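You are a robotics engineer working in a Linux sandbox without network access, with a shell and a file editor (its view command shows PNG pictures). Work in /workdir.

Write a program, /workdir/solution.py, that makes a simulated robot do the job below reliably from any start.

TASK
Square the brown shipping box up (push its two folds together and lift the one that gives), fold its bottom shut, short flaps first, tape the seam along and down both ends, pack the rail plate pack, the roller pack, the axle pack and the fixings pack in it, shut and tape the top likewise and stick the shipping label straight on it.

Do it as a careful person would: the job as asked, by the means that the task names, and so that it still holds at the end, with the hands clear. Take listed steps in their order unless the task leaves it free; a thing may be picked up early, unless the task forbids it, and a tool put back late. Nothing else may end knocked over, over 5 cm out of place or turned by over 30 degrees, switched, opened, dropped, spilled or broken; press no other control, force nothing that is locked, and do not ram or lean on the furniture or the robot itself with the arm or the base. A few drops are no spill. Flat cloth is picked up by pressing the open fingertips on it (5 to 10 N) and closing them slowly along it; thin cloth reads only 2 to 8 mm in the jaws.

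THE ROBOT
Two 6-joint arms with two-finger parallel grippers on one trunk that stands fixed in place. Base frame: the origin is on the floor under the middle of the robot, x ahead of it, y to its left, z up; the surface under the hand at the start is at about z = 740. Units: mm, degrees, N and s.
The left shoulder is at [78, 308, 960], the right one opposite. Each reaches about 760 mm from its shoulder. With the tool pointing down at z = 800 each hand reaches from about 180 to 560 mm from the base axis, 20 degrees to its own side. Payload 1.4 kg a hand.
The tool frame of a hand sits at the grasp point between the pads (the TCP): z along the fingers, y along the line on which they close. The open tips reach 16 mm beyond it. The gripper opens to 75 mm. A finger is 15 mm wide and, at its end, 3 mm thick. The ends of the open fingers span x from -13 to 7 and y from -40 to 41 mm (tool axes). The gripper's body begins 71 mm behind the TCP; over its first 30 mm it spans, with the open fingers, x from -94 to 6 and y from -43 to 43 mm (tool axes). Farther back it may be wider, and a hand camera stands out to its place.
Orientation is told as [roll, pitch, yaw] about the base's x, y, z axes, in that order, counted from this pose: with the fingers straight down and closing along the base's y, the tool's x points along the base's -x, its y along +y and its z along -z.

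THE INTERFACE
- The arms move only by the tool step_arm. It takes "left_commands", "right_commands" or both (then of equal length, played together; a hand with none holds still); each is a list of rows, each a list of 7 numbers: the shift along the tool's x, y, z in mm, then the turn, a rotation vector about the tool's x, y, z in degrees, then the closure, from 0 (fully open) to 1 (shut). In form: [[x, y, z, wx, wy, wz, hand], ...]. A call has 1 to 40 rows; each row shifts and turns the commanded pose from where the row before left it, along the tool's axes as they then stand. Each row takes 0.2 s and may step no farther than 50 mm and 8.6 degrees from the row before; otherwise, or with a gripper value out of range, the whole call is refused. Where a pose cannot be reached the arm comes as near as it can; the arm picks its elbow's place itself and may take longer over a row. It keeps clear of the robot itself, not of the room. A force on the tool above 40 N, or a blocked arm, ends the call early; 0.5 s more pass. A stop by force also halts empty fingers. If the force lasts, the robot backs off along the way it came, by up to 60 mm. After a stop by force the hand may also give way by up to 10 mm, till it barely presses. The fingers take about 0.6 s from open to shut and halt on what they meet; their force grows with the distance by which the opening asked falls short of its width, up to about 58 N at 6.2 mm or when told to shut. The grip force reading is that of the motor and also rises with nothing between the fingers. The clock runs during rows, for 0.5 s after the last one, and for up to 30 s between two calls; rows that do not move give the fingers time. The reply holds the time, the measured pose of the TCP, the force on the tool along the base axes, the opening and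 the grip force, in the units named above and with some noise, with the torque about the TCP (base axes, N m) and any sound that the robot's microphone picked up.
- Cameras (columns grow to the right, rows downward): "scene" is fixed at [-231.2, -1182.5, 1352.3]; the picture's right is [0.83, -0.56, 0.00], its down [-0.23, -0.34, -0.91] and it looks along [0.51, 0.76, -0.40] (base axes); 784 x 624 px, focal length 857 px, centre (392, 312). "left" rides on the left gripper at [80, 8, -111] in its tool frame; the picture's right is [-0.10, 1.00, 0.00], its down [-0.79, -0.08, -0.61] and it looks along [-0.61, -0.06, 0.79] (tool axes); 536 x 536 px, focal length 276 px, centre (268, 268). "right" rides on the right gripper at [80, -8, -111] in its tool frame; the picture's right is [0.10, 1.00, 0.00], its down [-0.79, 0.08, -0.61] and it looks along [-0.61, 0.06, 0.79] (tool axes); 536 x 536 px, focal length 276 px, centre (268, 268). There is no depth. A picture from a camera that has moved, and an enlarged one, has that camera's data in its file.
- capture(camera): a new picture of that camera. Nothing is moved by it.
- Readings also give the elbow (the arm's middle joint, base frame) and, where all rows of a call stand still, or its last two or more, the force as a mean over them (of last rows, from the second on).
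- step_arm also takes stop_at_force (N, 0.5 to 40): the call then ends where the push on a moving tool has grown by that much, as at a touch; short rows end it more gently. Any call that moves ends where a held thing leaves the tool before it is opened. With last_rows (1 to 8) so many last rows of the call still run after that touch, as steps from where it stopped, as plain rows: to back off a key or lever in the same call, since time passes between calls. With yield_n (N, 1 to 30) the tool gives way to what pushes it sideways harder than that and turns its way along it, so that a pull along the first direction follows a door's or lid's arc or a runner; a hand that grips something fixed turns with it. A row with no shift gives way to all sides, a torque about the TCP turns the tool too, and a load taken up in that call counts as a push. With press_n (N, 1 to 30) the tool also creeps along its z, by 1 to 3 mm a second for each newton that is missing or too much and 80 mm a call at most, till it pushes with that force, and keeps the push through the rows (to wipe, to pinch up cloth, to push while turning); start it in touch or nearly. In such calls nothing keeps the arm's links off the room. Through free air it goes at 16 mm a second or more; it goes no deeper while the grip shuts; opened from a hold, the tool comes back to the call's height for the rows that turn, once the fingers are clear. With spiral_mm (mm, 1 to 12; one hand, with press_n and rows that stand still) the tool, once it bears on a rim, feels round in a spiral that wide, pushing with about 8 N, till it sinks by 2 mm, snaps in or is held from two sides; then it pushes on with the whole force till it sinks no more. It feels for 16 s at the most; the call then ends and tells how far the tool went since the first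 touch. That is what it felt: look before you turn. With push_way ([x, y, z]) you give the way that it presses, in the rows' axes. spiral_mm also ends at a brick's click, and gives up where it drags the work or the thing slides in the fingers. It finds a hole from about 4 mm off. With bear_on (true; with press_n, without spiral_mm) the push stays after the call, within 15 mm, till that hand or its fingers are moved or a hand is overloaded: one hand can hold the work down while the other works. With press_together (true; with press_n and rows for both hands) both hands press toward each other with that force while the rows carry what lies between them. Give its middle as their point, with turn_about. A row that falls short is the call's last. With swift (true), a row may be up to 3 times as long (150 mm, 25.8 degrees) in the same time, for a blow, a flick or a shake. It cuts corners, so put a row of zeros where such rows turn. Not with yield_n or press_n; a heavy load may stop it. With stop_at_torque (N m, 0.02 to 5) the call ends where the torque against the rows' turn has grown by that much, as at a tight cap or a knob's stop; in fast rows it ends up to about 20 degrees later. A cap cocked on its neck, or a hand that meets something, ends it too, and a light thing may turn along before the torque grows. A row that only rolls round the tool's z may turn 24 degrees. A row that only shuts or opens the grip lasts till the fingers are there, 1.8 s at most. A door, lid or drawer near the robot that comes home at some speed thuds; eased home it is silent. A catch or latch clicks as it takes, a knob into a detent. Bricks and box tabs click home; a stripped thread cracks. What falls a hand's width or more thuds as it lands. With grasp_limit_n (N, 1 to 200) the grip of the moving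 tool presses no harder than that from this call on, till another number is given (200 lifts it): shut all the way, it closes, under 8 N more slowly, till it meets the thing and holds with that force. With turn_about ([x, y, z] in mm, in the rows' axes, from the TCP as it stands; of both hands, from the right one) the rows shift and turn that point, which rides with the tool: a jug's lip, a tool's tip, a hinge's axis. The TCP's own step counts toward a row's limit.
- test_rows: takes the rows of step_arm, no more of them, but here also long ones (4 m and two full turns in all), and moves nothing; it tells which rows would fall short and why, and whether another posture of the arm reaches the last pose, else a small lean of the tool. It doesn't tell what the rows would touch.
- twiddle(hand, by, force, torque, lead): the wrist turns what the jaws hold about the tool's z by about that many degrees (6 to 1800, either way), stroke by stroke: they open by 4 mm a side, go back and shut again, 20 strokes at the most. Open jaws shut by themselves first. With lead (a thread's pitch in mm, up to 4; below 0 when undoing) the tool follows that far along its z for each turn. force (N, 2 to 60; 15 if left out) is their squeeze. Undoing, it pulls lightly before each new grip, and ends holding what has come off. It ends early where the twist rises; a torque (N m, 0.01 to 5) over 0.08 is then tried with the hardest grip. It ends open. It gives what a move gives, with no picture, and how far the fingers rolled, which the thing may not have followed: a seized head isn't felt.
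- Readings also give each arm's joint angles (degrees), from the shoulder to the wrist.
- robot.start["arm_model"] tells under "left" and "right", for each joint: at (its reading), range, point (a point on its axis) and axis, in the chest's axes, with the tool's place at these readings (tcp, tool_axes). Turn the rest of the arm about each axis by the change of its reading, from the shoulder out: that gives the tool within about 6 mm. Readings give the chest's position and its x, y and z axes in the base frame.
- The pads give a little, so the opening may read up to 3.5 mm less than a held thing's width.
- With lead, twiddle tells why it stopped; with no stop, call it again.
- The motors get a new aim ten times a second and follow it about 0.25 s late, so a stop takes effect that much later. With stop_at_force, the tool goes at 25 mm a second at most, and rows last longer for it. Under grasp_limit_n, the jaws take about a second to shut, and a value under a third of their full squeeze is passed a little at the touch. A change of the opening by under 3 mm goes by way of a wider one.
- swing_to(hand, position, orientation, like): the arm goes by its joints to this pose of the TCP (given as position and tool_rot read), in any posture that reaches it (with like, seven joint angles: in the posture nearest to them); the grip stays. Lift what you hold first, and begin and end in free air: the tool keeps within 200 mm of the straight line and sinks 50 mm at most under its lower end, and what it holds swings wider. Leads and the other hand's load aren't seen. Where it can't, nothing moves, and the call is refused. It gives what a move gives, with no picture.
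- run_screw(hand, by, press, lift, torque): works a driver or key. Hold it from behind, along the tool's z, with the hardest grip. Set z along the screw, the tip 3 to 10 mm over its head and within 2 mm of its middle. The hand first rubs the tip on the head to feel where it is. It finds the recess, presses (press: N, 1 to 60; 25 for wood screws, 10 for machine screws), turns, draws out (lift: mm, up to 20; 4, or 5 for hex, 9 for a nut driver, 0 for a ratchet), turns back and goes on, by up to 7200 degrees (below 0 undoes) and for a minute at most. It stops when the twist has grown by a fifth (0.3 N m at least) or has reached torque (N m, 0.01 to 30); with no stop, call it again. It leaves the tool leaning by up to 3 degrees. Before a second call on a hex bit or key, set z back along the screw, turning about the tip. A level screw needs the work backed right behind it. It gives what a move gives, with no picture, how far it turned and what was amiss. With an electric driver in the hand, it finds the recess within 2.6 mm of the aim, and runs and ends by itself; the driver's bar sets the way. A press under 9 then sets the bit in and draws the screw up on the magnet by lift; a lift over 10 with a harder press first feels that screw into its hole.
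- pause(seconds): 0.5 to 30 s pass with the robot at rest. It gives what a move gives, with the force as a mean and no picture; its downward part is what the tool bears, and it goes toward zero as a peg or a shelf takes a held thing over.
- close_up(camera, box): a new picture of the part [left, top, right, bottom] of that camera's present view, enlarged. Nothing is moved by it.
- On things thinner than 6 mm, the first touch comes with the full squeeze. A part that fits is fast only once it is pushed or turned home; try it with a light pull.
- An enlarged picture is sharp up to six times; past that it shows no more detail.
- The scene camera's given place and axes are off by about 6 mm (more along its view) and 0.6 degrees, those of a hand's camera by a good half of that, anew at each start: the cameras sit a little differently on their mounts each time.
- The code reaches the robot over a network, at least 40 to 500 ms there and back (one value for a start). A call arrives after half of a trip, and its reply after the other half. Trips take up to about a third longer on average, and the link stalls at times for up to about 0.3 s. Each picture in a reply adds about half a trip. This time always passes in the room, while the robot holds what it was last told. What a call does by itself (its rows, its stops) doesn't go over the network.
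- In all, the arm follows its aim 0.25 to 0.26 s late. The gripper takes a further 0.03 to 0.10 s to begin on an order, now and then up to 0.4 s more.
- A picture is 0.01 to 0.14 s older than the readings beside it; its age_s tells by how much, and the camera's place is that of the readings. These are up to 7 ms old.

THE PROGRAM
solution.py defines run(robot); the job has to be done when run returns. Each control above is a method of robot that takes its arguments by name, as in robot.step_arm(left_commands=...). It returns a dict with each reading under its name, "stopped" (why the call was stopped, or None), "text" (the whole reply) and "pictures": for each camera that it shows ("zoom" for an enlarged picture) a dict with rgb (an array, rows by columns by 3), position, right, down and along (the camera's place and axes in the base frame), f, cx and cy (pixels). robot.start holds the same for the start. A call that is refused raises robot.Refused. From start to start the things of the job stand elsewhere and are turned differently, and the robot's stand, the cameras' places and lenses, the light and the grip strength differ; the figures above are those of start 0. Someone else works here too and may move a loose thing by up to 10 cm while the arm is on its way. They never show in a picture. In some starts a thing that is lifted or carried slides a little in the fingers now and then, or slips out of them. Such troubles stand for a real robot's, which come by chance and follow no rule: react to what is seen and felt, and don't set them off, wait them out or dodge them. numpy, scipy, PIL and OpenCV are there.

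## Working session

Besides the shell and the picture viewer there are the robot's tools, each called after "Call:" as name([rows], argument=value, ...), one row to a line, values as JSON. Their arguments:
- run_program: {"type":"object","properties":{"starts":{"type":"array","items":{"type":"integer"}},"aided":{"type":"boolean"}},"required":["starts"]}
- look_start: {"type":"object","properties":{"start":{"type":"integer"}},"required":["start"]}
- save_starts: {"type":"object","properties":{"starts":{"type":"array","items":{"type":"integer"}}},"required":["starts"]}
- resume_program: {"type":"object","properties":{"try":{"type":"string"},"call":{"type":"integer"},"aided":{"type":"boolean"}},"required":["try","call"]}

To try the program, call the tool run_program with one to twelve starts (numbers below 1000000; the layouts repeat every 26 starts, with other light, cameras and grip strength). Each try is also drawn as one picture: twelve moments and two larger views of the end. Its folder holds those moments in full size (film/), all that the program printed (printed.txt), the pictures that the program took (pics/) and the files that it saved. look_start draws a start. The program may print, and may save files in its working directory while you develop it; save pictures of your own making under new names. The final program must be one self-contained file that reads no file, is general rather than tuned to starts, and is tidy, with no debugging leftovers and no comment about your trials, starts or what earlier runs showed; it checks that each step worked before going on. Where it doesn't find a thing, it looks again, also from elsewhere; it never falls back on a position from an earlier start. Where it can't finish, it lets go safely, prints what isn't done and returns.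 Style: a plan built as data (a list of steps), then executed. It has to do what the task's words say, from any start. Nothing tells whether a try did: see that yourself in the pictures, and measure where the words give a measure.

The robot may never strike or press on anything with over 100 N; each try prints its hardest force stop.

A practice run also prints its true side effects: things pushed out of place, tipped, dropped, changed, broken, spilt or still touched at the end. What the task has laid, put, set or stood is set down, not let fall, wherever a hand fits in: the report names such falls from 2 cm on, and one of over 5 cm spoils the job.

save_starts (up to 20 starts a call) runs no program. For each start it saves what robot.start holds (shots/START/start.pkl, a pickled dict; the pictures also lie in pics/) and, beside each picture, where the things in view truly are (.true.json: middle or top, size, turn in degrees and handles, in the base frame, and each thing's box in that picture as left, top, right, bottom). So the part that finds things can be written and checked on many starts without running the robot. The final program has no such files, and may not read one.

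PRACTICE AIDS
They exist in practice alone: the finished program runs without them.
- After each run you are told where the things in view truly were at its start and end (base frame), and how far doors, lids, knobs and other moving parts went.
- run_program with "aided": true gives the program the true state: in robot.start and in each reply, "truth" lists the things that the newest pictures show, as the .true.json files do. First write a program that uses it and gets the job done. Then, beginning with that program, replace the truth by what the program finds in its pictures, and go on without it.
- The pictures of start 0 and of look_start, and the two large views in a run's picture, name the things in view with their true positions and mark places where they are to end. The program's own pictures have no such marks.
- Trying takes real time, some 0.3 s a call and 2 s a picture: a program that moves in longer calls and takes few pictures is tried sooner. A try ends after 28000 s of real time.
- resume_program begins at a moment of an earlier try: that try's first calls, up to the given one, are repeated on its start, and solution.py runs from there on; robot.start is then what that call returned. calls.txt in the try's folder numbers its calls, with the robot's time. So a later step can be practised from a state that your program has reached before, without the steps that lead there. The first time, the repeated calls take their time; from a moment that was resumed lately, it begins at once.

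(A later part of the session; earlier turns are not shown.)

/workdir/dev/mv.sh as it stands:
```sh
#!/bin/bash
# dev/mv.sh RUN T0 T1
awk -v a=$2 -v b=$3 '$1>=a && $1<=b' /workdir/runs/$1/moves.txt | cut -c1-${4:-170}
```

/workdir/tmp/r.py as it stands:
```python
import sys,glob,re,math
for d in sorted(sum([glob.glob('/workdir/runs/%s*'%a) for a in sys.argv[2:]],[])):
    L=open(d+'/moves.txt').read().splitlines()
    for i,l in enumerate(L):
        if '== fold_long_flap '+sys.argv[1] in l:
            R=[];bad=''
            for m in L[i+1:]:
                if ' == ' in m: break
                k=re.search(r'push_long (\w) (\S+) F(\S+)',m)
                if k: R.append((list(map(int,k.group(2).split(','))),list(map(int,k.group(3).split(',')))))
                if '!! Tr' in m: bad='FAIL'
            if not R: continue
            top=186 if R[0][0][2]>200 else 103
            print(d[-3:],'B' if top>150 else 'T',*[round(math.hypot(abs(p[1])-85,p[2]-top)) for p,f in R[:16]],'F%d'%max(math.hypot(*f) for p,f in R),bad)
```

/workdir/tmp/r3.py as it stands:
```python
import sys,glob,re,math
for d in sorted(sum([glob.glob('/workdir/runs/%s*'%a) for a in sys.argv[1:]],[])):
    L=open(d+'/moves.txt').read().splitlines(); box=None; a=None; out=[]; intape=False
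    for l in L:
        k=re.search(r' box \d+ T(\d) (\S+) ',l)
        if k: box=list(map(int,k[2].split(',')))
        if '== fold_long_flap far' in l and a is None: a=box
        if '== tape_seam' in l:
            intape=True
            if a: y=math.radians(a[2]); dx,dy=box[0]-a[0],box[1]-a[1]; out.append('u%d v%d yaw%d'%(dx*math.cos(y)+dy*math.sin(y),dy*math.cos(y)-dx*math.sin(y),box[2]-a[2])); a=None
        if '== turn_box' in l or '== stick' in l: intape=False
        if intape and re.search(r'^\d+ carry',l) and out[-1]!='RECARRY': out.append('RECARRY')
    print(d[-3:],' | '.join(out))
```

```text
truly, at the start (base frame, mm): brown shipping box middle [394.0, -175.0, 742.0], turned -72.0 degrees; rail plate pack middle [432.0, 3.0, 754.0], turned 6.0 degrees; brown shipping box inside top [351.0, -189.0, 828.0], turned -72.0 degrees; roller pack middle [521.0, 268.0, 755.0], turned -154.0 degrees; axle pack middle [486.0, 103.0, 751.0], turned -82.0 degrees; fixings pack middle [405.0, 198.0, 757.0], turned 130.0 degrees; shipping label middle [624.0, 65.0, 815.0], turned -84.0 degrees; brown shipping box left bottom flap middle [297.0, -170.0, 749.0], turned to 0.0 degrees (shut 90.0, open 0.0); brown shipping box left wall middle [383.0, -142.0, 749.0], turned to 2.0 degrees (shut 90.0, open 0.0); brown shipping box front bottom flap middle [305.0, -205.0, 742.0], turned to 0.0 degrees (shut 90.0, open 0.0); brown shipping box left top flap middle [468.0, -114.0, 749.0], turned to 0.0 degrees (shut 90.0, open 0.0); brown shipping box front top flap middle [483.0, -146.0, 742.0], turned to 0.0 degrees (shut 90.0, open 0.0); brown shipping box back bottom flap middle [358.0, -366.0, 752.0], turned to 0.0 degrees (shut 90.0, open 0.0); brown shipping box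 back wall middle [447.0, -336.0, 752.0], turned to 178.0 degrees (shut 90.0, open 0.0); brown shipping box right bottom flap middle [373.0, -398.0, 745.0], turned to -0.0 degrees (shut 90.0, open 0.0); brown shipping box right wall middle [458.0, -370.0, 745.0], turned to 2.0 degrees (shut 90.0, open 0.0)
truly, at the end (base frame, mm): brown shipping box middle [461.0, -105.0, 792.0], turned -55.0 degrees; shipping label middle [348.0, -177.0, 845.0], turned -145.0 degrees; brown shipping box right top flap middle [436.0, -222.0, 839.0], turned to 90.0 degrees (shut 90.0, open 0.0); brown shipping box back top flap middle [357.0, -185.0, 843.0], turned to 90.1 degrees (shut 90.0, open 0.0); brown shipping box back wall middle [322.0, -210.0, 792.0], turned to 91.8 degrees (shut 90.0, open 0.0); brown shipping box right wall middle [462.0, -257.0, 792.0], turned to 88.2 degrees (shut 90.0, open 0.0); red tape gun middle [468.0, -598.0, 769.0], turned 11.0 degrees; brown shipping box front top flap middle [426.0, -130.0, 843.0], turned to 90.3 degrees (shut 90.0, open 0.0); brown shipping box left top flap middle [347.0, -93.0, 837.0], turned to 93.5 degrees (shut 90.0, open 0.0); brown shipping box back bottom flap middle [357.0, -185.0, 742.0], turned to 90.0 degrees (shut 90.0, open 0.0); brown shipping box left wall middle [321.0, -58.0, 792.0], turned to 88.2 degrees (shut 90.0, open 0.0)
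truly, parts that move: brown shipping box left bottom flap turns from 90 (shut) to 0 (open) degrees: 0 at the start, 0 to 153.5 on the way, 89.7 at the end; brown shipping box left wall turns from 90 (shut) to 0 (open) degrees: 2 at the start, 2 to 132.4 on the way, 88.2 at the end; brown shipping box front bottom flap turns from 90 (shut) to 0 (open) degrees: 0 at the start, -1.5 to 90.4 on the way, 90 at the end; brown shipping box left top flap turns from 90 (shut) to 0 (open) degrees: 0 at the start, 0 to 153.6 on the way, 93.5 at the end; brown shipping box front top flap turns from 90 (shut) to 0 (open) degrees: 0 at the start, -2.6 to 90.4 on the way, 90.3 at the end; brown shipping box back bottom flap turns from 90 (shut) to 0 (open) degrees: 0 at the start, -1.5 to 90.4 on the way, 90 at the end; brown shipping box back wall turns from 90 (shut) to 0 (open) degrees: 178 at the start, 47.6 to 178 on the way, 91.8 at the end; brown shipping box right bottom flap turns from 90 (shut) to 0 (open) degrees: -0 at the start, -0 to 152.5 on the way, 89.7 at the end

start 155: the program ran to its end; ended at 1245 s after 560 calls; force stops 0; side effects: none; picture: runs/084_start155/film.png
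truly, at the start (base frame, mm): rail plate pack middle [345.0, -25.0, 754.0], turned 0.0 degrees; brown shipping box inside top [350.0, -215.0, 828.0], turned -90.0 degrees; roller pack middle [312.0, 68.0, 755.0], turned -3.0 degrees; axle pack middle [482.0, 81.0, 751.0], turned -14.0 degrees; fixings pack middle [341.0, 200.0, 757.0], turned 5.0 degrees; shipping label middle [570.0, 20.0, 815.0], turned -90.0 degrees; brown shipping box left bottom flap middle [305.0, -180.0, 749.0], turned to 0.0 degrees (shut 90.0, open 0.0); brown shipping box front bottom flap middle [301.0, -215.0, 742.0], turned to 0.0 degrees (shut 90.0, open 0.0); brown shipping box left wall middle [395.0, -180.0, 749.0], turned to 2.0 degrees (shut 90.0, open 0.0); brown shipping box back bottom flap middle [301.0, -385.0, 752.0], turned to 0.0 degrees (shut 90.0, open 0.0); brown shipping box back wall middle [395.0, -385.0, 752.0], turned to 178.0 degrees (shut 90.0, open 0.0); brown shipping box left top flap middle [485.0, -180.0, 749.0], turned to 0.0 degrees (shut 90.0, open 0.0); brown shipping box right bottom flap middle [305.0, -420.0, 745.0], turned to -0.0 degrees (shut 90.0, open 0.0); brown shipping box front top flap middle [489.0, -215.0, 742.0], turned to 0.0 degrees (shut 90.0, open 0.0); brown shipping box right wall middle [395.0, -420.0, 745.0], turned to 2.0 degrees (shut 90.0, open 0.0); brown shipping box back top flap middle [489.0, -385.0, 752.0], turned to 0.0 degrees (shut 90.0, open 0.0)
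truly, at the end (base frame, mm): brown shipping box middle [463.0, -155.0, 792.0], turned -63.0 degrees; shipping label middle [337.0, -210.0, 846.0], turned -154.0 degrees; brown shipping box right top flap middle [421.0, -267.0, 839.0], turned to 89.9 degrees (shut 90.0, open 0.0); brown shipping box back top flap middle [348.0, -217.0, 843.0], turned to 90.0 degrees (shut 90.0, open 0.0); brown shipping box right wall middle [441.0, -305.0, 792.0], turned to 88.3 degrees (shut 90.0, open 0.0); brown shipping box back wall middle [310.0, -237.0, 792.0], turned to 91.7 degrees (shut 90.0, open 0.0); brown shipping box front top flap middle [424.0, -174.0, 843.0], turned to 90.2 degrees (shut 90.0, open 0.0); brown shipping box left top flap middle [352.0, -125.0, 837.0], turned to 92.7 degrees (shut 90.0, open 0.0); red tape gun middle [427.0, -652.0, 769.0], turned 8.0 degrees; brown shipping box left wall middle [331.0, -87.0, 792.0], turned to 88.3 degrees (shut 90.0, open 0.0)
truly, parts that move: brown shipping box left bottom flap turns from 90 (shut) to 0 (open) degrees: 0 at the start, 0 to 154.7 on the way, 89.7 at the end; brown shipping box front bottom flap turns from 90 (shut) to 0 (open) degrees: 0 at the start, -1.5 to 90.4 on the way, 90 at the end; brown shipping box left wall turns from 90 (shut) to 0 (open) degrees: 2 at the start, 2 to 132.8 on the way, 88.3 at the end; brown shipping box back bottom flap turns from 90 (shut) to 0 (open) degrees: 0 at the start, -1.5 to 90.3 on the way, 90 at the end; brown shipping box back wall turns from 90 (shut) to 0 (open) degrees: 178 at the start, 47.2 to 178 on the way, 91.7 at the end; brown shipping box left top flap turns from 90 (shut) to 0 (open) degrees: 0 at the start, 0 to 152.5 on the way, 92.7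 at the end; brown shipping box right bottom flap turns from 90 (shut) to 0 (open) degrees: -0 at the start, -0 to 150.5 on the way, 89.7 at the end; brown shipping box front top flap turns from 90 (shut) to 0 (open) degrees: 0 at the start, -1 to 90.3 on the way, 90.2 at the end

start 157: the program ran to its end; ended at 1210 s after 575 calls; force stops 0; side effects: none; picture: runs/084_start157/film.png
truly, at the start (base frame, mm): brown shipping box middle [423.0, -149.0, 742.0], turned -66.0 degrees; rail plate pack middle [363.0, 20.0, 754.0], turned -1.0 degrees; brown shipping box inside top [382.0, -167.0, 828.0], turned -66.0 degrees; roller pack middle [373.0, 118.0, 755.0], turned -116.0 degrees; axle pack middle [506.0, 112.0, 751.0], turned -135.0 degrees; fixings pack middle [469.0, 275.0, 757.0], turned 101.0 degrees; shipping label middle [623.0, 0.0, 815.0], turned -60.0 degrees; brown shipping box left bottom flap middle [326.0, -153.0, 749.0], turned to 0.0 degrees (shut 90.0, open 0.0); brown shipping box front bottom flap middle [337.0, -187.0, 742.0], turned to 0.0 degrees (shut 90.0, open 0.0); brown shipping box left wall middle [409.0, -117.0, 749.0], turned to 2.0 degrees (shut 90.0, open 0.0); brown shipping box left top flap middle [491.0, -81.0, 749.0], turned to 0.0 degrees (shut 90.0, open 0.0); brown shipping box front top flap middle [509.0, -111.0, 742.0], turned to 0.0 degrees (shut 90.0, open 0.0); label feeder middle [646.0, 13.0, 777.0], turned -60.0 degrees; brown shipping box back bottom flap middle [405.0, -342.0, 752.0], turned to 0.0 degrees (shut 90.0, open 0.0); brown shipping box back wall middle [491.0, -305.0, 752.0], turned to 178.0 degrees (shut 90.0, open 0.0); brown shipping box right bottom flap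 middle [423.0, -373.0, 745.0], turned to -0.0 degrees (shut 90.0, open 0.0)
truly, at the end (base frame, mm): brown shipping box middle [440.0, -216.0, 792.0], turned -63.0 degrees; shipping label middle [319.0, -276.0, 846.0], turned -154.0 degrees; brown shipping box right top flap middle [398.0, -328.0, 839.0], turned to 89.9 degrees (shut 90.0, open 0.0); brown shipping box back top flap middle [326.0, -279.0, 843.0], turned to 90.1 degrees (shut 90.0, open 0.0); brown shipping box right wall middle [418.0, -366.0, 792.0], turned to 88.2 degrees (shut 90.0, open 0.0); brown shipping box front top flap middle [401.0, -235.0, 843.0], turned to 90.2 degrees (shut 90.0, open 0.0); brown shipping box back wall middle [287.0, -298.0, 792.0], turned to 91.8 degrees (shut 90.0, open 0.0); brown shipping box left top flap middle [329.0, -186.0, 837.0], turned to 93.3 degrees (shut 90.0, open 0.0); brown shipping box left wall middle [309.0, -148.0, 792.0], turned to 88.2 degrees (shut 90.0, open 0.0); red tape gun middle [545.0, -605.0, 769.0], turned 27.0 degrees
truly, parts that move: brown shipping box left bottom flap turns from 90 (shut) to 0 (open) degrees: 0 at the start, 0 to 153.7 on the way, 89.7 at the end; brown shipping box front bottom flap turns from 90 (shut) to 0 (open) degrees: 0 at the start, 0 to 90.4 on the way, 90 at the end; brown shipping box left wall turns from 90 (shut) to 0 (open) degrees: 2 at the start, 2 to 132.6 on the way, 88.2 at the end; brown shipping box left top flap turns from 90 (shut) to 0 (open) degrees: 0 at the start, 0 to 153.4 on the way, 93.3 at the end; brown shipping box front top flap turns from 90 (shut) to 0 (open) degrees: 0 at the start, -2.3 to 90.4 on the way, 90.2 at the end; brown shipping box back bottom flap turns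 from 90 (shut) to 0 (open) degrees: 0 at the start, 0 to 90.3 on the way, 90 at the end; brown shipping box back wall turns from 90 (shut) to 0 (open) degrees: 178 at the start, 47.4 to 178 on the way, 91.8 at the end; brown shipping box right bottom flap turns from 90 (shut) to 0 (open) degrees: -0 at the start, -0 to 152 on the way, 89.7 at the end

start 158: the program ran to its end; ended at 1060 s after 541 calls; force stops 0; side effects: none; picture: runs/084_start158/film.png
truly, at the start (base frame, mm): brown shipping box middle [428.0, -150.0, 742.0], turned -75.0 degrees; rail plate pack middle [421.0, 72.0, 754.0], turned 174.0 degrees; brown shipping box inside top [385.0, -162.0, 828.0], turned -75.0 degrees; roller pack middle [397.0, 161.0, 755.0], turned 19.0 degrees; axle pack middle [502.0, 164.0, 751.0], turned 88.0 degrees; fixings pack middle [419.0, 299.0, 757.0], turned 63.0 degrees; shipping label middle [655.0, 160.0, 815.0], turned -70.0 degrees; brown shipping box left bottom flap middle [332.0, -140.0, 749.0], turned to 0.0 degrees (shut 90.0, open 0.0); brown shipping box front bottom flap middle [338.0, -175.0, 742.0], turned to 0.0 degrees (shut 90.0, open 0.0); brown shipping box left wall middle [419.0, -116.0, 749.0], turned to 2.0 degrees (shut 90.0, open 0.0); brown shipping box left top flap middle [506.0, -93.0, 749.0], turned to 0.0 degrees (shut 90.0, open 0.0); brown shipping box back bottom flap middle [382.0, -339.0, 752.0], turned to 0.0 degrees (shut 90.0, open 0.0); brown shipping box front top flap middle [519.0, -126.0, 742.0], turned to 0.0 degrees (shut 90.0, open 0.0); brown shipping box back wall middle [473.0, -314.0, 752.0], turned to 178.0 degrees (shut 90.0, open 0.0); brown shipping box right bottom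 flap middle [395.0, -372.0, 745.0], turned to -0.0 degrees (shut 90.0, open 0.0); brown shipping box right wall middle [482.0, -348.0, 745.0], turned to 2.0 degrees (shut 90.0, open 0.0)
truly, at the end (base frame, mm): brown shipping box middle [439.0, -126.0, 792.0], turned -53.0 degrees; shipping label middle [329.0, -204.0, 845.0], turned -143.0 degrees; brown shipping box right top flap middle [417.0, -244.0, 839.0], turned to 90.0 degrees (shut 90.0, open 0.0); brown shipping box back top flap middle [337.0, -208.0, 843.0], turned to 90.2 degrees (shut 90.0, open 0.0); brown shipping box right wall middle [444.0, -278.0, 792.0], turned to 88.3 degrees (shut 90.0, open 0.0); brown shipping box back wall middle [303.0, -234.0, 792.0], turned to 91.7 degrees (shut 90.0, open 0.0); brown shipping box front top flap middle [404.0, -152.0, 843.0], turned to 90.2 degrees (shut 90.0, open 0.0); red tape gun middle [513.0, -555.0, 769.0], turned -9.0 degrees; brown shipping box left top flap middle [325.0, -116.0, 836.0], turned to 93.7 degrees (shut 90.0, open 0.0)
truly, parts that move: brown shipping box left bottom flap turns from 90 (shut) to 0 (open) degrees: 0 at the start, 0 to 153.8 on the way, 89.7 at the end; brown shipping box front bottom flap turns from 90 (shut) to 0 (open) degrees: 0 at the start, 0 to 90.4 on the way, 90 at the end; brown shipping box left wall turns from 90 (shut) to 0 (open) degrees: 2 at the start, 2 to 134 on the way, 88.3 at the end; brown shipping box left top flap turns from 90 (shut) to 0 (open) degrees: 0 at the start, 0 to 154 on the way, 93.7 at the end; brown shipping box back bottom flap turns from 90 (shut) to 0 (open) degrees: 0 at the start, 0 to 90.4 on the way, 90 at the end; brown shipping box front top flap turns from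 90 (shut) to 0 (open) degrees: 0 at the start, -1.9 to 90.4 on the way, 90.2 at the end; brown shipping box back wall turns from 90 (shut) to 0 (open) degrees: 178 at the start, 46 to 178 on the way, 91.7 at the end; brown shipping box right bottom flap turns from 90 (shut) to 0 (open) degrees: -0 at the start, -0 to 152.4 on the way, 89.7 at the end

start 160: the program ran to its end; ended at 1142 s after 553 calls; force stops 0; side effects: none; picture: runs/084_start160/film.png
truly, at the start (base frame, mm): rail plate pack middle [355.0, 59.0, 754.0], turned 6.0 degrees; brown shipping box inside top [297.0, -120.0, 828.0], turned -86.0 degrees; roller pack middle [234.0, 142.0, 755.0], turned 167.0 degrees; axle pack middle [237.0, 275.0, 751.0], turned -145.0 degrees; fixings pack middle [346.0, 243.0, 757.0], turned 150.0 degrees; shipping label middle [496.0, 199.0, 815.0], turned -91.0 degrees; brown shipping box left wall middle [339.0, -82.0, 749.0], turned to 2.0 degrees (shut 90.0, open 0.0); brown shipping box left bottom flap middle [250.0, -88.0, 749.0], turned to 0.0 degrees (shut 90.0, open 0.0); brown shipping box front bottom flap middle [248.0, -123.0, 742.0], turned to 0.0 degrees (shut 90.0, open 0.0); brown shipping box left top flap middle [429.0, -76.0, 749.0], turned to 0.0 degrees (shut 90.0, open 0.0); brown shipping box front top flap middle [435.0, -111.0, 742.0], turned to 0.0 degrees (shut 90.0, open 0.0); brown shipping box back wall middle [352.0, -287.0, 752.0], turned to 178.0 degrees (shut 90.0, open 0.0); brown shipping box back bottom flap middle [259.0, -292.0, 752.0], turned to 0.0 degrees (shut 90.0, open 0.0); brown shipping box back top flap middle [446.0, -281.0, 752.0], turned to 0.0 degrees (shut 90.0, open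 0.0); leaflet middle [635.0, -168.0, 873.0], turned -95.0 degrees; label feeder middle [522.0, 199.0, 777.0], turned -91.0 degrees
truly, at the end (base frame, mm): brown shipping box middle [437.0, -140.0, 792.0], turned -55.0 degrees; shipping label middle [324.0, -212.0, 845.0], turned -145.0 degrees; brown shipping box right top flap middle [412.0, -257.0, 839.0], turned to 90.0 degrees (shut 90.0, open 0.0); brown shipping box back top flap middle [333.0, -219.0, 843.0], turned to 90.1 degrees (shut 90.0, open 0.0); brown shipping box right wall middle [438.0, -291.0, 792.0], turned to 88.3 degrees (shut 90.0, open 0.0); brown shipping box back wall middle [298.0, -244.0, 792.0], turned to 91.7 degrees (shut 90.0, open 0.0); red tape gun middle [399.0, -527.0, 769.0], turned 20.0 degrees; brown shipping box front top flap middle [402.0, -165.0, 843.0], turned to 90.3 degrees (shut 90.0, open 0.0); label feeder middle [522.0, 199.0, 777.0], turned -91.0 degrees; brown shipping box left top flap middle [323.0, -127.0, 836.0], turned to 94.2 degrees (shut 90.0, open 0.0); brown shipping box left wall middle [297.0, -92.0, 792.0], turned to 88.3 degrees (shut 90.0, open 0.0)
truly, parts that move: brown shipping box left wall turns from 90 (shut) to 0 (open) degrees: 2 at the start, 2 to 132.9 on the way, 88.3 at the end; brown shipping box left bottom flap turns from 90 (shut) to 0 (open) degrees: 0 at the start, 0 to 154.2 on the way, 89.7 at the end; brown shipping box front bottom flap turns from 90 (shut) to 0 (open) degrees: 0 at the start, -1.5 to 90.4 on the way, 90 at the end; brown shipping box left top flap turns from 90 (shut) to 0 (open) degrees: 0 at the start, 0 to 154.8 on the way, 94.2 at the end; brown shipping box front top flap turns from 90 (shut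) to 0 (open) degrees: 0 at the start, -2.9 to 90.4 on the way, 90.3 at the end; brown shipping box back wall turns from 90 (shut) to 0 (open) degrees: 178 at the start, 47.1 to 178 on the way, 91.7 at the end; brown shipping box back bottom flap turns from 90 (shut) to 0 (open) degrees: 0 at the start, -1.5 to 90.3 on the way, 90 at the end; brown shipping box back top flap turns from 90 (shut) to 0 (open) degrees: 0 at the start, 0 to 90.3 on the way, 90.1 at the end

start 163: the program ran to its end; ended at 953 s after 480 calls; force stops 0; side effects: none; picture: runs/084_start163/film.png
truly, at the start (base frame, mm): rail plate pack middle [393.0, 31.0, 754.0], turned 88.0 degrees; brown shipping box inside top [322.0, -236.0, 828.0], turned -69.0 degrees; roller pack middle [429.0, 211.0, 755.0], turned -3.0 degrees; axle pack middle [494.0, -21.0, 751.0], turned 89.0 degrees; fixings pack middle [303.0, 26.0, 757.0], turned 63.0 degrees; shipping label middle [566.0, 98.0, 815.0], turned -91.0 degrees; brown shipping box left bottom flap middle [268.0, -219.0, 749.0], turned to 0.0 degrees (shut 90.0, open 0.0); brown shipping box left wall middle [352.0, -187.0, 749.0], turned to 2.0 degrees (shut 90.0, open 0.0); brown shipping box front bottom flap middle [276.0, -253.0, 742.0], turned to 0.0 degrees (shut 90.0, open 0.0); brown shipping box left top flap middle [436.0, -156.0, 749.0], turned to 0.0 degrees (shut 90.0, open 0.0); brown shipping box front top flap middle [452.0, -187.0, 742.0], turned to 0.0 degrees (shut 90.0, open 0.0); brown shipping box back bottom flap middle [336.0, -412.0, 752.0], turned to 0.0 degrees (shut 90.0, open 0.0); brown shipping box back wall middle [424.0, -379.0, 752.0], turned to 178.0 degrees (shut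 90.0, open 0.0); brown shipping box right bottom flap middle [352.0, -444.0, 745.0], turned to -0.0 degrees (shut 90.0, open 0.0); brown shipping box back top flap middle [512.0, -346.0, 752.0], turned to 0.0 degrees (shut 90.0, open 0.0); brown shipping box right wall middle [436.0, -412.0, 745.0], turned to 2.0 degrees (shut 90.0, open 0.0)
truly, at the end (base frame, mm): brown shipping box middle [463.0, -30.0, 792.0], turned -90.0 degrees; rail plate pack middle [418.0, -56.0, 761.0], turned 88.0 degrees; roller pack middle [351.0, -38.0, 762.0], turned -91.0 degrees; axle pack middle [312.0, -34.0, 765.0], turned 89.0 degrees; fixings pack middle [515.0, 354.0, 757.0], turned -174.0 degrees; shipping label middle [566.0, 98.0, 815.0], turned -91.0 degrees; brown shipping box left top flap middle [376.0, 88.0, 882.0], turned to 0.8 degrees (shut 90.0, open 0.0); brown shipping box left wall middle [376.0, 88.0, 792.0], turned to 87.7 degrees (shut 90.0, open 0.0); brown shipping box right top flap middle [376.0, -156.0, 882.0], turned to -1.4 degrees (shut 90.0, open 0.0); brown shipping box back top flap middle [290.0, -37.0, 886.0], turned to 0.9 degrees (shut 90.0, open 0.0); brown shipping box front top flap middle [462.0, -30.0, 886.0], turned to 0.5 degrees (shut 90.0, open 0.0); red tape gun middle [425.0, -625.0, 769.0], turned 33.0 degrees; brown shipping box left bottom flap middle [378.0, 45.0, 745.0], turned to 89.7 degrees (shut 90.0, open 0.0); brown shipping box back wall middle [289.0, -37.0, 792.0], turned to 92.3 degrees (shut 90.0, open 0.0); brown shipping box right wall middle [376.0, -155.0, 792.0], turned to 87.7 degrees (shut 90.0, open 0.0); label feeder middle [592.0, 98.0, 777.0], turned -91.0 degrees
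truly, parts that move: brown shipping box left bottom flap turns from 90 (shut) to 0 (open) degrees: 0 at the start, 0 to 153.6 on the way, 89.7 at the end; brown shipping box left wall turns from 90 (shut) to 0 (open) degrees: 2 at the start, 2 to 133.2 on the way, 87.7 at the end; brown shipping box front bottom flap turns from 90 (shut) to 0 (open) degrees: 0 at the start, 0 to 90.4 on the way, 90 at the end; brown shipping box left top flap turns from 90 (shut) to 0 (open) degrees: 0 at the start, 0 to 1.6 on the way, 0.8 at the end; brown shipping box front top flap turns from 90 (shut) to 0 (open) degrees: 0 at the start, -4.2 to 1 on the way, 0.5 at the end; brown shipping box back bottom flap turns from 90 (shut) to 0 (open) degrees: 0 at the start, 0 to 90.4 on the way, 90 at the end; brown shipping box back wall turns from 90 (shut) to 0 (open) degrees: 178 at the start, 46.8 to 178 on the way, 92.3 at the end; brown shipping box right bottom flap turns from 90 (shut) to 0 (open) degrees: -0 at the start, -0 to 152.5 on the way, 89.7 at the end

start 171: the program ran to its end; ended at 1274 s after 600 calls; force stops 0; side effects: none; picture: runs/084_start171/film.png
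truly, at the start (base frame, mm): rail plate pack middle [569.0, 78.0, 754.0], turned 4.0 degrees; brown shipping box inside top [478.0, -85.0, 828.0], turned -96.0 degrees; roller pack middle [471.0, 159.0, 755.0], turned -2.0 degrees; axle pack middle [487.0, 263.0, 751.0], turned 147.0 degrees; fixings pack middle [581.0, 176.0, 757.0], turned 175.0 degrees; shipping label middle [743.0, 169.0, 815.0], turned -89.0 degrees; brown shipping box front bottom flap middle [429.0, -79.0, 742.0], turned to 0.0 degrees (shut 90.0, open 0.0); brown shipping box back bottom flap middle [410.0, -248.0, 752.0], turned to 0.0 degrees (shut 90.0, open 0.0); brown shipping box left bottom flap middle [437.0, -45.0, 749.0], turned to 0.0 degrees (shut 90.0, open 0.0); brown shipping box right bottom flap middle [410.0, -283.0, 745.0], turned to -0.0 degrees (shut 90.0, open 0.0); brown shipping box left wall middle [526.0, -55.0, 749.0], turned to 2.0 degrees (shut 90.0, open 0.0); brown shipping box back wall middle [503.0, -258.0, 752.0], turned to 178.0 degrees (shut 90.0, open 0.0); brown shipping box right wall middle [499.0, -294.0, 745.0], turned to 2.0 degrees (shut 90.0, open 0.0); brown shipping box front top flap middle [615.0, -100.0, 742.0], turned to 0.0 degrees (shut 90.0, open 0.0); brown shipping box left top flap middle [616.0, -65.0, 749.0], turned to 0.0 degrees (shut 90.0, open 0.0); brown shipping box back top flap middle [597.0, -269.0, 752.0], turned to 0.0 degrees (shut 90.0, open 0.0)
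truly, at the end (base frame, mm): brown shipping box middle [517.0, -106.0, 792.0], turned -52.0 degrees; shipping label middle [411.0, -183.0, 845.0], turned -143.0 degrees; brown shipping box back top flap middle [417.0, -190.0, 843.0], turned to 90.1 degrees (shut 90.0, open 0.0); brown shipping box right top flap middle [497.0, -224.0, 839.0], turned to 89.9 degrees (shut 90.0, open 0.0); brown shipping box back wall middle [382.0, -216.0, 792.0], turned to 91.8 degrees (shut 90.0, open 0.0); brown shipping box right wall middle [524.0, -258.0, 792.0], turned to 88.2 degrees (shut 90.0, open 0.0); red tape gun middle [543.0, -497.0, 769.0], turned 13.0 degrees; brown shipping box front top flap middle [483.0, -133.0, 843.0], turned to 90.2 degrees (shut 90.0, open 0.0); brown shipping box left top flap middle [403.0, -98.0, 836.0], turned to 93.8 degrees (shut 90.0, open 0.0); brown shipping box back bottom flap middle [417.0, -190.0, 742.0], turned to 90.0 degrees (shut 90.0, open 0.0); brown shipping box left wall middle [375.0, -65.0, 792.0], turned to 88.2 degrees (shut 90.0, open 0.0)
truly, parts that move: brown shipping box front bottom flap turns from 90 (shut) to 0 (open) degrees: 0 at the start, 0 to 90.3 on the way, 90 at the end; brown shipping box back bottom flap turns from 90 (shut) to 0 (open) degrees: 0 at the start, 0 to 90.4 on the way, 90 at the end; brown shipping box left bottom flap turns from 90 (shut) to 0 (open) degrees: 0 at the start, 0 to 151.7 on the way, 89.7 at the end; brown shipping box right bottom flap turns from 90 (shut) to 0 (open) degrees: -0 at the start, -0 to 154.5 on the way, 89.7 at the end; brown shipping box left wall turns from 90 (shut) to 0 (open) degrees: 2 at the start, 2 to 135 on the way, 88.2 at the end; brown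 shipping box back wall turns from 90 (shut) to 0 (open) degrees: 178 at the start, 45 to 178 on the way, 91.8 at the end; brown shipping box right wall turns from 90 (shut) to 0 (open) degrees: 2 at the start, 2 to 135 on the way, 88.2 at the end; brown shipping box front top flap turns from 90 (shut) to 0 (open) degrees: 0 at the start, -1.7 to 90.4 on the way, 90.2 at the end

start 172: the program ran to its end; ended at 1171 s after 569 calls; force stops 0; side effects: none; picture: runs/084_start172/film.png
truly, at the start (base frame, mm): rail plate pack middle [424.0, -34.0, 754.0], turned -174.0 degrees; brown shipping box inside top [377.0, -229.0, 828.0], turned -76.0 degrees; roller pack middle [506.0, 88.0, 755.0], turned -36.0 degrees; axle pack middle [391.0, 187.0, 751.0], turned 179.0 degrees; fixings pack middle [651.0, 176.0, 757.0], turned 95.0 degrees; shipping label middle [669.0, -29.0, 815.0], turned -125.0 degrees; brown shipping box left bottom flap middle [324.0, -206.0, 749.0], turned to 0.0 degrees (shut 90.0, open 0.0); brown shipping box left wall middle [412.0, -185.0, 749.0], turned to 2.0 degrees (shut 90.0, open 0.0); brown shipping box front bottom flap middle [329.0, -241.0, 742.0], turned to 0.0 degrees (shut 90.0, open 0.0); brown shipping box left top flap middle [499.0, -163.0, 749.0], turned to 0.0 degrees (shut 90.0, open 0.0); brown shipping box front top flap middle [511.0, -196.0, 742.0], turned to 0.0 degrees (shut 90.0, open 0.0); brown shipping box back bottom flap middle [370.0, -406.0, 752.0], turned to 0.0 degrees (shut 90.0, open 0.0); brown shipping box back wall middle [461.0, -384.0, 752.0], turned to 178.0 degrees (shut 90.0, open 0.0); brown shipping box right bottom flap middle [382.0, -439.0, 745.0],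 turned to -0.0 degrees (shut 90.0, open 0.0); brown shipping box right wall middle [470.0, -418.0, 745.0], turned to 2.0 degrees (shut 90.0, open 0.0); brown shipping box back top flap middle [552.0, -361.0, 752.0], turned to 0.0 degrees (shut 90.0, open 0.0)
truly, at the end (base frame, mm): brown shipping box middle [468.0, -105.0, 792.0], turned -54.0 degrees; shipping label middle [357.0, -181.0, 845.0], turned -144.0 degrees; brown shipping box right top flap middle [444.0, -222.0, 839.0], turned to 89.9 degrees (shut 90.0, open 0.0); brown shipping box back top flap middle [365.0, -185.0, 843.0], turned to 90.2 degrees (shut 90.0, open 0.0); brown shipping box back wall middle [330.0, -210.0, 792.0], turned to 91.7 degrees (shut 90.0, open 0.0); brown shipping box right wall middle [470.0, -256.0, 792.0], turned to 88.3 degrees (shut 90.0, open 0.0); brown shipping box front top flap middle [433.0, -130.0, 843.0], turned to 90.2 degrees (shut 90.0, open 0.0); brown shipping box left top flap middle [354.0, -93.0, 837.0], turned to 93.4 degrees (shut 90.0, open 0.0); brown shipping box left wall middle [328.0, -58.0, 792.0], turned to 88.3 degrees (shut 90.0, open 0.0)
truly, parts that move: brown shipping box left bottom flap turns from 90 (shut) to 0 (open) degrees: 0 at the start, 0 to 154.2 on the way, 89.7 at the end; brown shipping box left wall turns from 90 (shut) to 0 (open) degrees: 2 at the start, 2 to 132.5 on the way, 88.3 at the end; brown shipping box front bottom flap turns from 90 (shut) to 0 (open) degrees: 0 at the start, 0 to 90.4 on the way, 90 at the end; brown shipping box left top flap turns from 90 (shut) to 0 (open) degrees: 0 at the start, 0 to 153.6 on the way, 93.4 at the end; brown shipping box front top flap turns from 90 (shut) to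 0 (open) degrees: 0 at the start, -1.9 to 90.3 on the way, 90.2 at the end; brown shipping box back bottom flap turns from 90 (shut) to 0 (open) degrees: 0 at the start, 0 to 90.3 on the way, 90 at the end; brown shipping box back wall turns from 90 (shut) to 0 (open) degrees: 178 at the start, 47.5 to 178 on the way, 91.7 at the end; brown shipping box right bottom flap turns from 90 (shut) to 0 (open) degrees: -0 at the start, -0 to 152.3 on the way, 89.7 at the end

start 174: the program ran to its end; ended at 1080 s after 527 calls; force stops 0; side effects: none; picture: runs/084_start174/film.png
truly, at the start (base frame, mm): rail plate pack middle [295.0, 25.0, 754.0], turned 0.0 degrees; brown shipping box inside top [300.0, -165.0, 828.0], turned -90.0 degrees; roller pack middle [456.0, 224.0, 755.0], turned 56.0 degrees; axle pack middle [543.0, -68.0, 751.0], turned -125.0 degrees; fixings pack middle [317.0, 204.0, 757.0], turned 149.0 degrees; shipping label middle [520.0, 70.0, 815.0], turned -90.0 degrees; brown shipping box left bottom flap middle [255.0, -130.0, 749.0], turned to 0.0 degrees (shut 90.0, open 0.0); brown shipping box left wall middle [345.0, -130.0, 749.0], turned to 2.0 degrees (shut 90.0, open 0.0); brown shipping box front bottom flap middle [251.0, -165.0, 742.0], turned to 0.0 degrees (shut 90.0, open 0.0); brown shipping box left top flap middle [435.0, -130.0, 749.0], turned to 0.0 degrees (shut 90.0, open 0.0); brown shipping box front top flap middle [439.0, -165.0, 742.0], turned to 0.0 degrees (shut 90.0, open 0.0); brown shipping box back bottom flap middle [251.0, -335.0, 752.0], turned to 0.0 degrees (shut 90.0, open 0.0); brown shipping box back wall middle [345.0, -335.0, 752.0], turned to 178.0 degrees (shut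 90.0, open 0.0); brown shipping box right bottom flap middle [255.0, -370.0, 745.0], turned to -0.0 degrees (shut 90.0, open 0.0); brown shipping box right wall middle [345.0, -370.0, 745.0], turned to 2.0 degrees (shut 90.0, open 0.0); brown shipping box back top flap middle [439.0, -335.0, 752.0], turned to 0.0 degrees (shut 90.0, open 0.0)
truly, at the end (base frame, mm): brown shipping box middle [457.0, -106.0, 792.0], turned -54.0 degrees; shipping label middle [343.0, -179.0, 846.0], turned -144.0 degrees; brown shipping box right top flap middle [433.0, -224.0, 839.0], turned to 90.0 degrees (shut 90.0, open 0.0); brown shipping box back top flap middle [354.0, -187.0, 843.0], turned to 90.1 degrees (shut 90.0, open 0.0); brown shipping box back wall middle [319.0, -212.0, 792.0], turned to 91.8 degrees (shut 90.0, open 0.0); brown shipping box right wall middle [459.0, -258.0, 792.0], turned to 88.2 degrees (shut 90.0, open 0.0); red tape gun middle [374.0, -599.0, 769.0], turned 10.0 degrees; brown shipping box front top flap middle [422.0, -132.0, 843.0], turned to 90.3 degrees (shut 90.0, open 0.0); brown shipping box left top flap middle [343.0, -95.0, 836.0], turned to 93.7 degrees (shut 90.0, open 0.0); brown shipping box back bottom flap middle [354.0, -187.0, 742.0], turned to 90.0 degrees (shut 90.0, open 0.0); label feeder middle [546.0, 70.0, 777.0], turned -90.0 degrees; brown shipping box left wall middle [316.0, -61.0, 792.0], turned to 88.2 degrees (shut 90.0, open 0.0)
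truly, parts that move: brown shipping box left bottom flap turns from 90 (shut) to 0 (open) degrees: 0 at the start, 0 to 153.3 on the way, 89.7 at the end; brown shipping box left wall turns from 90 (shut) to 0 (open) degrees: 2 at the start, 2 to 132.8 on the way, 88.2 at the end; brown shipping box front bottom flap turns from 90 (shut) to 0 (open) degrees: 0 at the start, -1.5 to 90.4 on the way, 90 at the end; brown shipping box left top flap turns from 90 (shut) to 0 (open) degrees: 0 at the start, 0 to 154 on the way, 93.7 at the end; brown shipping box front top flap turns from 90 (shut) to 0 (open) degrees: 0 at the start, -1.2 to 90.4 on the way, 90.3 at the end; brown shipping box back bottom flap turns from 90 (shut) to 0 (open) degrees: 0 at the start, -1.5 to 90.4 on the way, 90 at the end; brown shipping box back wall turns from 90 (shut) to 0 (open) degrees: 178 at the start, 47.2 to 178 on the way, 91.8 at the end; brown shipping box right bottom flap turns from 90 (shut) to 0 (open) degrees: -0 at the start, -0 to 152.6 on the way, 89.7 at the end
```

```bash
cd /workdir; for d in runs/084*; do echo "== $d"; grep "!!" $d/log.txt | cut -c1-150 | head -14; done; python3 tmp/r.py near 084 | cut -c1-100; python3 tmp/r3.py 084
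```

```text
== runs/084_start151
1198 !! The box is packed, taped and labelled. 
== runs/084_start152
1165 !! The box is packed, taped and labelled. 
== runs/084_start153
1341 !! The box is packed, taped and labelled. 
== runs/084_start154
592 !! Trouble: the rail plate pack has turned in the fingers @put_in_box>check_pack_in_hand
1148 !! The box is packed, taped and labelled. 
== runs/084_start155
1245 !! The box is packed, taped and labelled. 
== runs/084_start157
686 !! Trouble: the roller pack is no longer where it was @put_in_box>take_pack
1210 !! The box is packed, taped and labelled. 
== runs/084_start158
1060 !! The box is packed, taped and labelled. 
== runs/084_start160
1142 !! The box is packed, taped and labelled. 
== runs/084_start163
471 !! Trouble: the tape gun has turned in the fingers @tape_seam>roll_tape_on>check_gun_in_hand
891 !! Trouble: the axle pack is not in the box @centre_in_box
903 !! Trouble: the axle pack is not in the box @centre_in_box
914 !! Trouble: the axle pack is not in the box @centre_in_box
925 !! Trouble: the axle pack is not in the box @centre_in_box
936 !! Trouble: the axle pack is not in the box @centre_in_box
947 !! Trouble: the axle pack is not in the box @centre_in_box
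953 !! Not done: see that the axle pack lies right; put the fixings pack in; see that the fixings pack lies right; fold the top's short flaps; turn th
== runs/084_start171
1274 !! The box is packed, taped and labelled. 
== runs/084_start172
678 !! Trouble: the roller pack is no longer where it was @put_in_box>take_pack
1170 !! The box is packed, taped and labelled. 
== runs/084_start174
1080 !! The box is packed, taped and labelled. 
151 B 66 66 61 60 60 57 54 52 51 49 F8 
151 T 64 63 57 57 57 57 56 56 55 54 53 52 50 F12 
152 B 65 64 63 61 60 58 56 54 52 59 F9 
152 T 65 64 61 58 57 56 55 54 51 53 F8 
153 B 66 67 60 60 59 57 55 52 50 50 48 54 F10 
153 T 67 66 62 60 59 59 59 59 57 58 56 55 53 F8 
154 B 66 65 61 60 57 56 54 53 52 62 F8 
154 T 63 62 55 54 54 54 55 55 55 55 52 50 50 F18 
155 B 65 64 61 60 59 57 52 49 48 59 F9 
155 T 65 63 61 60 59 59 57 56 54 52 52 F8 
157 B 65 66 58 57 55 53 51 49 45 44 44 F9 
157 T 65 64 58 57 57 57 58 57 57 55 55 54 52 F8 
158 B 65 65 59 60 59 57 54 51 48 47 49 F9 
158 T 65 62 57 57 55 56 55 55 53 53 53 50 48 F17 
160 B 65 65 60 58 58 57 55 54 53 59 F10 
160 T 65 65 61 59 58 57 57 57 57 55 55 53 52 F7 
163 B 64 64 60 58 57 57 56 55 49 48 45 46 F9 
171 B 67 69 62 64 61 58 54 48 48 51 F9 
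171 T 67 67 65 61 61 61 61 60 60 59 57 54 53 F12 
172 B 66 67 60 61 60 59 55 51 49 49 47 F8 
172 T 64 63 62 57 56 55 55 54 53 53 51 F9 
174 B 65 65 59 58 56 56 52 50 49 50 F8 
174 T 65 63 60 55 55 55 54 54 53 53 52 51 48 F9 
151 u-1 v22 yaw-3 | u2 v0 yaw0
152 u6 v11 yaw-2 | u0 v-2 yaw0
153 u1 v22 yaw0 | u0 v-5 yaw3
154 u-1 v22 yaw-2 | u0 v-2 yaw0
155 u-1 v23 yaw-3 | u-1 v-1 yaw0
157 u-4 v25 yaw-4 | u-2 v-4 yaw0
158 u-4 v21 yaw-2 | u-1 v-3 yaw0
160 u1 v10 yaw-1 | RECARRY | u-1 v0 yaw1 | RECARRY
163 u-3 v17 yaw-1 | RECARRY
171 u-5 v24 yaw1 | u0 v-2 yaw0
172 u4 v22 yaw-1 | u0 v0 yaw-1
174 u0 v19 yaw-3 | u-2 v-4 yaw0
```

```bash
cd /workdir && grep -n "put_in_box axle" runs/084_start163/log.txt; awk '$1>=700' runs/084_start163/log.txt | cut -c1-140 | head -70
```

```text
100:835 == put_in_box axle (1066)
 [  -0.8    0.6    0.  -160. ]
 [   0.     0.     1.   740. ]
 [   0.     0.     0.     1. ]] (689)
700   pack 2 rail 398,337,6  q0.97/2.5
714   in_hand  rail 4,0,-2 0,3,0
714   box 3 T3 366,-22,-94 s-3 0,0,0,0  q0.78/1.3 
727 == centre_in_box rail plate (950)
730   box 1 T3 369,-22,-93 s-2 0,0,0,0  q0.79/0.6 
730   lies rail -7,1,-1 q0.89/0.8
754   box 1 T3 393,-27,-91 s-2 0,0,0,0  q0.85/0.8 
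754   lies rail -2,-1,-3 q0.86/0.8
754 == put_in_box roller (976)
754   choose left 3 10,16,0,-1,5
759   pack 3 roll 437,208,-3  q1.00/1.6
774   in_hand  roll 0,0,-1 0,4,0
774   box 3 T3 390,-28,-91 s-2 0,0,0,0  q0.86/1.6 
787 == centre_in_box roller (1015)
790   box 1 T3 392,-32,-89 s-2 0,0,0,0  q0.74/0.8 
790   lies roll -9,3,-2 q0.95/1.9
790   choose left 2 10,16,-1,-10,-9
813   box 1 T3 382,-42,-89 s-2 0,0,0,0  q0.73/0.8 
813   lies roll -9,11,1 q0.72/1.6
813   choose left 2 10,16,-2,-6,-4
835   box 1 T3 382,-42,-89 s-2 0,0,0,0  q0.75/0.8 
835   lies roll -2,5,-1 q0.95/1.8
835 == put_in_box axle (1066)
840   pack 2 axle 364,265,-7  q1.00/1.6
854   in_hand  axle 0,0,-1 0,2,0
854   box 3 T3 381,-39,-91 s-3 0,0,0,0  q0.88/1.3 
865 == centre_in_box axle (1099)
869   box 1 T3 384,-41,-89 s-2 0,0,0,0  q0.75/0.8 
869   lies axle -8,3,-1 q0.90/2.0
891   box 1 T3 383,-41,-89 s-2 0,0,0,0  q0.74/0.8 
891   lies axle NONE q0.00/15.0
891 !! Trouble: the axle pack is not in the box @centre_in_box
891 == let_go (1124)
891 == ease_off 0 (1124)
897 == look_again (1129)
897   box 3 T3 385,-39,-90 s-2 0,0,0,0  q0.29/3.0 
897 == see_gun (1132)
897   gun 3 572,-594,33  q0.98/2.3
897 == centre_in_box axle (1133)
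903   box 1 T3 381,-42,-89 s-2 0,0,0,0  q0.74/0.8 
903   lies axle NONE q0.00/15.0
903 !! Trouble: the axle pack is not in the box @centre_in_box
903 == let_go (1137)
903 == ease_off 0 (1137)
908 == look_again (1141)
908   box 3 T3 384,-39,-90 s-2 0,0,0,0  q0.29/3.0 
908 == see_gun (1145)
908   gun 3 572,-594,33  q0.98/2.3
908 == centre_in_box axle (1146)
914   box 1 T3 381,-43,-89 s-2 0,0,0,0  q0.75/0.8 
914   lies axle NONE q0.00/15.0
914 !! Trouble: the axle pack is not in the box @centre_in_box
914 == let_go (1150)
914 == ease_off 0 (1150)
920 == look_again (1153)
920   box 3 T3 384,-39,-90 s-2 0,0,0,0  q0.29/3.0 
920 == see_gun (1157)
920   gun 3 572,-594,33  q0.98/2.3
920 == centre_in_box axle (1159)
925   box 1 T3 381,-42,-89 s-2 0,0,0,0  q0.75/0.8 
925   lies axle NONE q0.00/15.0
925 !! Trouble: the axle pack is not in the box @centre_in_box
925 == let_go (1163)
925 == ease_off 0 (1163)
931 == look_again (1167)
931   box 3 T3 384,-39,-90 s-2 0,0,0,0  q0.28/3.0 
931 == see_gun (1171)
```

```bash
cd /workdir && dev/mv.sh 084_start163 698 892 130 | grep -v "choose\|travel R"; grep -A16 "== fold_long_flap near" runs/084_start154/moves.txt | tail -1; awk '/== fold_long_flap near/{n++} n==2' runs/084_start154/moves.txt | head -24 | tail -12
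```

```text
700 travel L -357,18,55 F1,1,-1 
700   pack 2 rail 398,337,6  q0.97/2.5
703 take_pack L -359,23,39 F1,-1,2 
704 settle L -361,22,39 F1,0,0 
705 take_pack L -360,22,8 F1,-2,2 
707 grip L -361,22,9 F0,-1,2 
709 take_pack L -360,17,50 F1,0,-5 
714 travel L 36,9,223 F-1,-2,-4 
714   in_hand  rail 4,0,-2 0,3,0
714   box 3 T3 366,-22,-94 s-3 0,0,0,0  q0.78/1.3 
718 put_in_bo L 40,28,40 F0,0,-2 
720 release_p L 39,28,20 F1,-1,-1 
720 settle L 39,28,20 F3,2,-1 
722 release_p L 39,28,19 F1,-1,3 
722 release_p L 41,27,18 F-1,-2,6 
724 jaws L 42,28,19 F-1,-1,2 
727 leave_in_ L 43,11,227 F-1,-1,-1 
727 == centre_in_box rail plate (950)
730 travel L 33,-20,246 F2,1,0 
730   box 1 T3 369,-22,-93 s-2 0,0,0,0  q0.79/0.6 
730   lies rail -7,1,-1 q0.89/0.8
735 travel L 38,14,224 F0,1,1 
739 shift_in_ L 42,30,44 F-2,-2,13 
742 grip L 47,28,40 F-2,-3,8 
743 release_p L 51,29,41 F-2,-3,4 
744 settle L 53,31,39 F-5,-4,11 
745 release_p L 53,30,39 F-5,-5,15 
746 release_p L 54,31,39 F-5,-5,16 
748 jaws L 55,55,46 F-2,0,15 
751 leave_in_ L 51,12,223 F-1,-1,-1 
754 travel L 32,-32,241 F1,1,0 
754   box 1 T3 393,-27,-91 s-2 0,0,0,0  q0.85/0.8 
754   lies rail -2,-1,-3 q0.86/0.8
754 == put_in_box roller (976)
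759 travel L -235,60,59 F-1,0,0 
759   pack 3 roll 437,208,-3  q1.00/1.6
762 take_pack L -235,59,38 F-1,-2,1 
763 settle L -234,58,39 F0,0,0 
764 take_pack L -233,58,8 F0,1,1 
767 grip L -234,57,7 F0,0,1 
768 take_pack L -234,59,54 F0,-1,-1 
774 travel L 14,-7,230 F-1,-1,-1 
774   in_hand  roll 0,0,-1 0,4,0
774   box 3 T3 390,-28,-91 s-2 0,0,0,0  q0.86/1.6 
778 put_in_bo L 14,-23,48 F1,1,0 
779 release_p L 14,-24,29 F1,1,0 
780 settle L 14,-26,21 F0,-1,0 
781 release_p L 15,-26,18 F-1,-1,2 
782 release_p L 16,-26,15 F-1,-2,2 
784 jaws L 15,-29,13 F-1,-1,1 
787 leave_in_ L 13,-8,226 F-2,-2,0 
787 == centre_in_box roller (1015)
790 travel L 36,-38,241 F0,0,-1 
790   box 1 T3 392,-32,-89 s-2 0,0,0,0  q0.74/0.8 
790   lies roll -9,3,-2 q0.95/1.9
794 travel L 23,-5,232 F1,3,0 
798 shift_in_ L 17,-25,39 F0,-1,10 
801 grip L 20,-20,39 F-1,0,9 
802 release_p L 21,-20,39 F-1,1,3 
803 settle L 23,-21,38 F-5,0,9 
804 release_p L 23,-21,36 F-4,0,14 
805 release_p L 23,-21,36 F-6,-1,14 
807 jaws L 33,-7,38 F-3,3,14 
810 leave_in_ L 30,-10,169 F-2,-3,-2 
813 travel L 37,-34,245 F0,1,0 
813   box 1 T3 382,-42,-89 s-2 0,0,0,0  q0.73/0.8 
813   lies roll -9,11,1 q0.72/1.6
817 travel L 16,-8,229 F1,0,0 
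821 shift_in_ L 17,-24,16 F0,0,1 
823 grip L 16,-24,15 F-1,-1,1 
824 release_p L 25,-23,26 F-1,0,0 
826 settle L 25,-26,25 F-1,0,0 
826 release_p L 26,-26,18 F0,0,2 
827 release_p L 26,-26,18 F-2,-1,2 
829 jaws L 26,-26,17 F-1,0,1 
832 leave_in_ L 25,-10,228 F-1,-2,0 
835 travel L 37,-37,242 F-1,-1,0 
835   box 1 T3 382,-42,-89 s-2 0,0,0,0  q0.75/0.8 
835   lies roll -2,5,-1 q0.95/1.8
835 == put_in_box axle (1066)
840 travel L -303,5,61 F0,0,0 
840   pack 2 axle 364,265,-7  q1.00/1.6
843 take_pack L -303,4,40 F0,1,0 
844 settle L -305,3,40 F0,-1,0 
845 take_pack L -305,4,7 F0,0,0 
848 grip L -306,4,7 F2,1,1 
849 take_pack L -305,2,55 F1,1,-1 
854 travel L 11,-9,228 F-1,0,-2 
854   in_hand  axle 0,0,-1 0,2,0
854   box 3 T3 381,-39,-91 s-3 0,0,0,0  q0.88/1.3 
857 put_in_bo L 14,-23,72 F-1,-2,-1 
858 release_p L 14,-24,54 F1,0,-1 
859 settle L 15,-27,52 F3,4,-1 
860 release_p L 15,-27,46 F0,0,2 
861 release_p L 14,-26,47 F4,3,4 
863 jaws L 14,-28,43 F0,0,1 
865 leave_in_ L 15,-9,224 F4,4,3 
865 == centre_in_box axle (1099)
869 travel L 38,-35,243 F-1,0,-1 
869   box 1 T3 384,-41,-89 s-2 0,0,0,0  q0.75/0.8 
869   lies axle -8,3,-1 q0.90/2.0
873 travel L 14,-7,227 F5,3,3 
876 shift_in_ L 14,-24,61 F1,2,7 
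879 grip L 18,-23,62 F1,1,7 
880 release_p L 19,-23,63 F-2,0,2 
881 settle L 20,-24,62 F-1,1,5 
882 release_p L 20,-24,61 F-1,0,9 
883 release_p L 21,-24,61 F-2,-1,10 
885 jaws L 26,-11,62 F-2,3,7 
887 leave_in_ L 23,-9,224 F0,-1,0 
891 travel L 38,-37,241 F1,1,-1 
891   box 1 T3 383,-41,-89 s-2 0,0,0,0  q0.74/0.8 
891   lies axle NONE q0.00/15.0
891 !! Trouble: the axle pack is not in the box @centre_in_box
891 == let_go (1124)
891 == ease_off 0 (1124)
892 ease_off L 39,-36,239 F0,0,0 R 176,-46,403 F1,0,1 
950 push_long R -23,-42,133 F-1,-6,4 L -29,91,90 F0,6,-1 
945 push_long R -25,-70,156 F-1,-7,1 L -28,89,90 F1,9,1 
946 push_long R -25,-66,155 F-2,-8,2 L -28,89,90 F-1,9,0 
947 push_long R -24,-58,151 F-1,-8,2 L -28,88,90 F1,8,-1 
949 push_long R -22,-49,144 F-3,-9,3 L -29,90,90 F-1,7,0 
950 push_long R -23,-42,133 F-1,-6,4 L -29,91,90 F0,6,-1 
951 push_long R -23,-36,115 F-2,-4,6 L -29,91,90 F-1,4,-1 
953 push_long R -23,-35,104 F1,-9,16 L -28,95,90 F-3,-1,0 
953 fold_long R -23,-41,104 F3,-5,14 L -28,89,90 F-1,1,0 
972 fold_long R -23,-68,167 F-1,1,0 L -27,126,95 F-1,-1,-1 
972   box 2 T3 396,-155,-55 s-2 90,90,54,53  q0.88/1.7 
972 == tape_seam (1224)
977 travel R 330,-202,81 F-1,0,0 
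```

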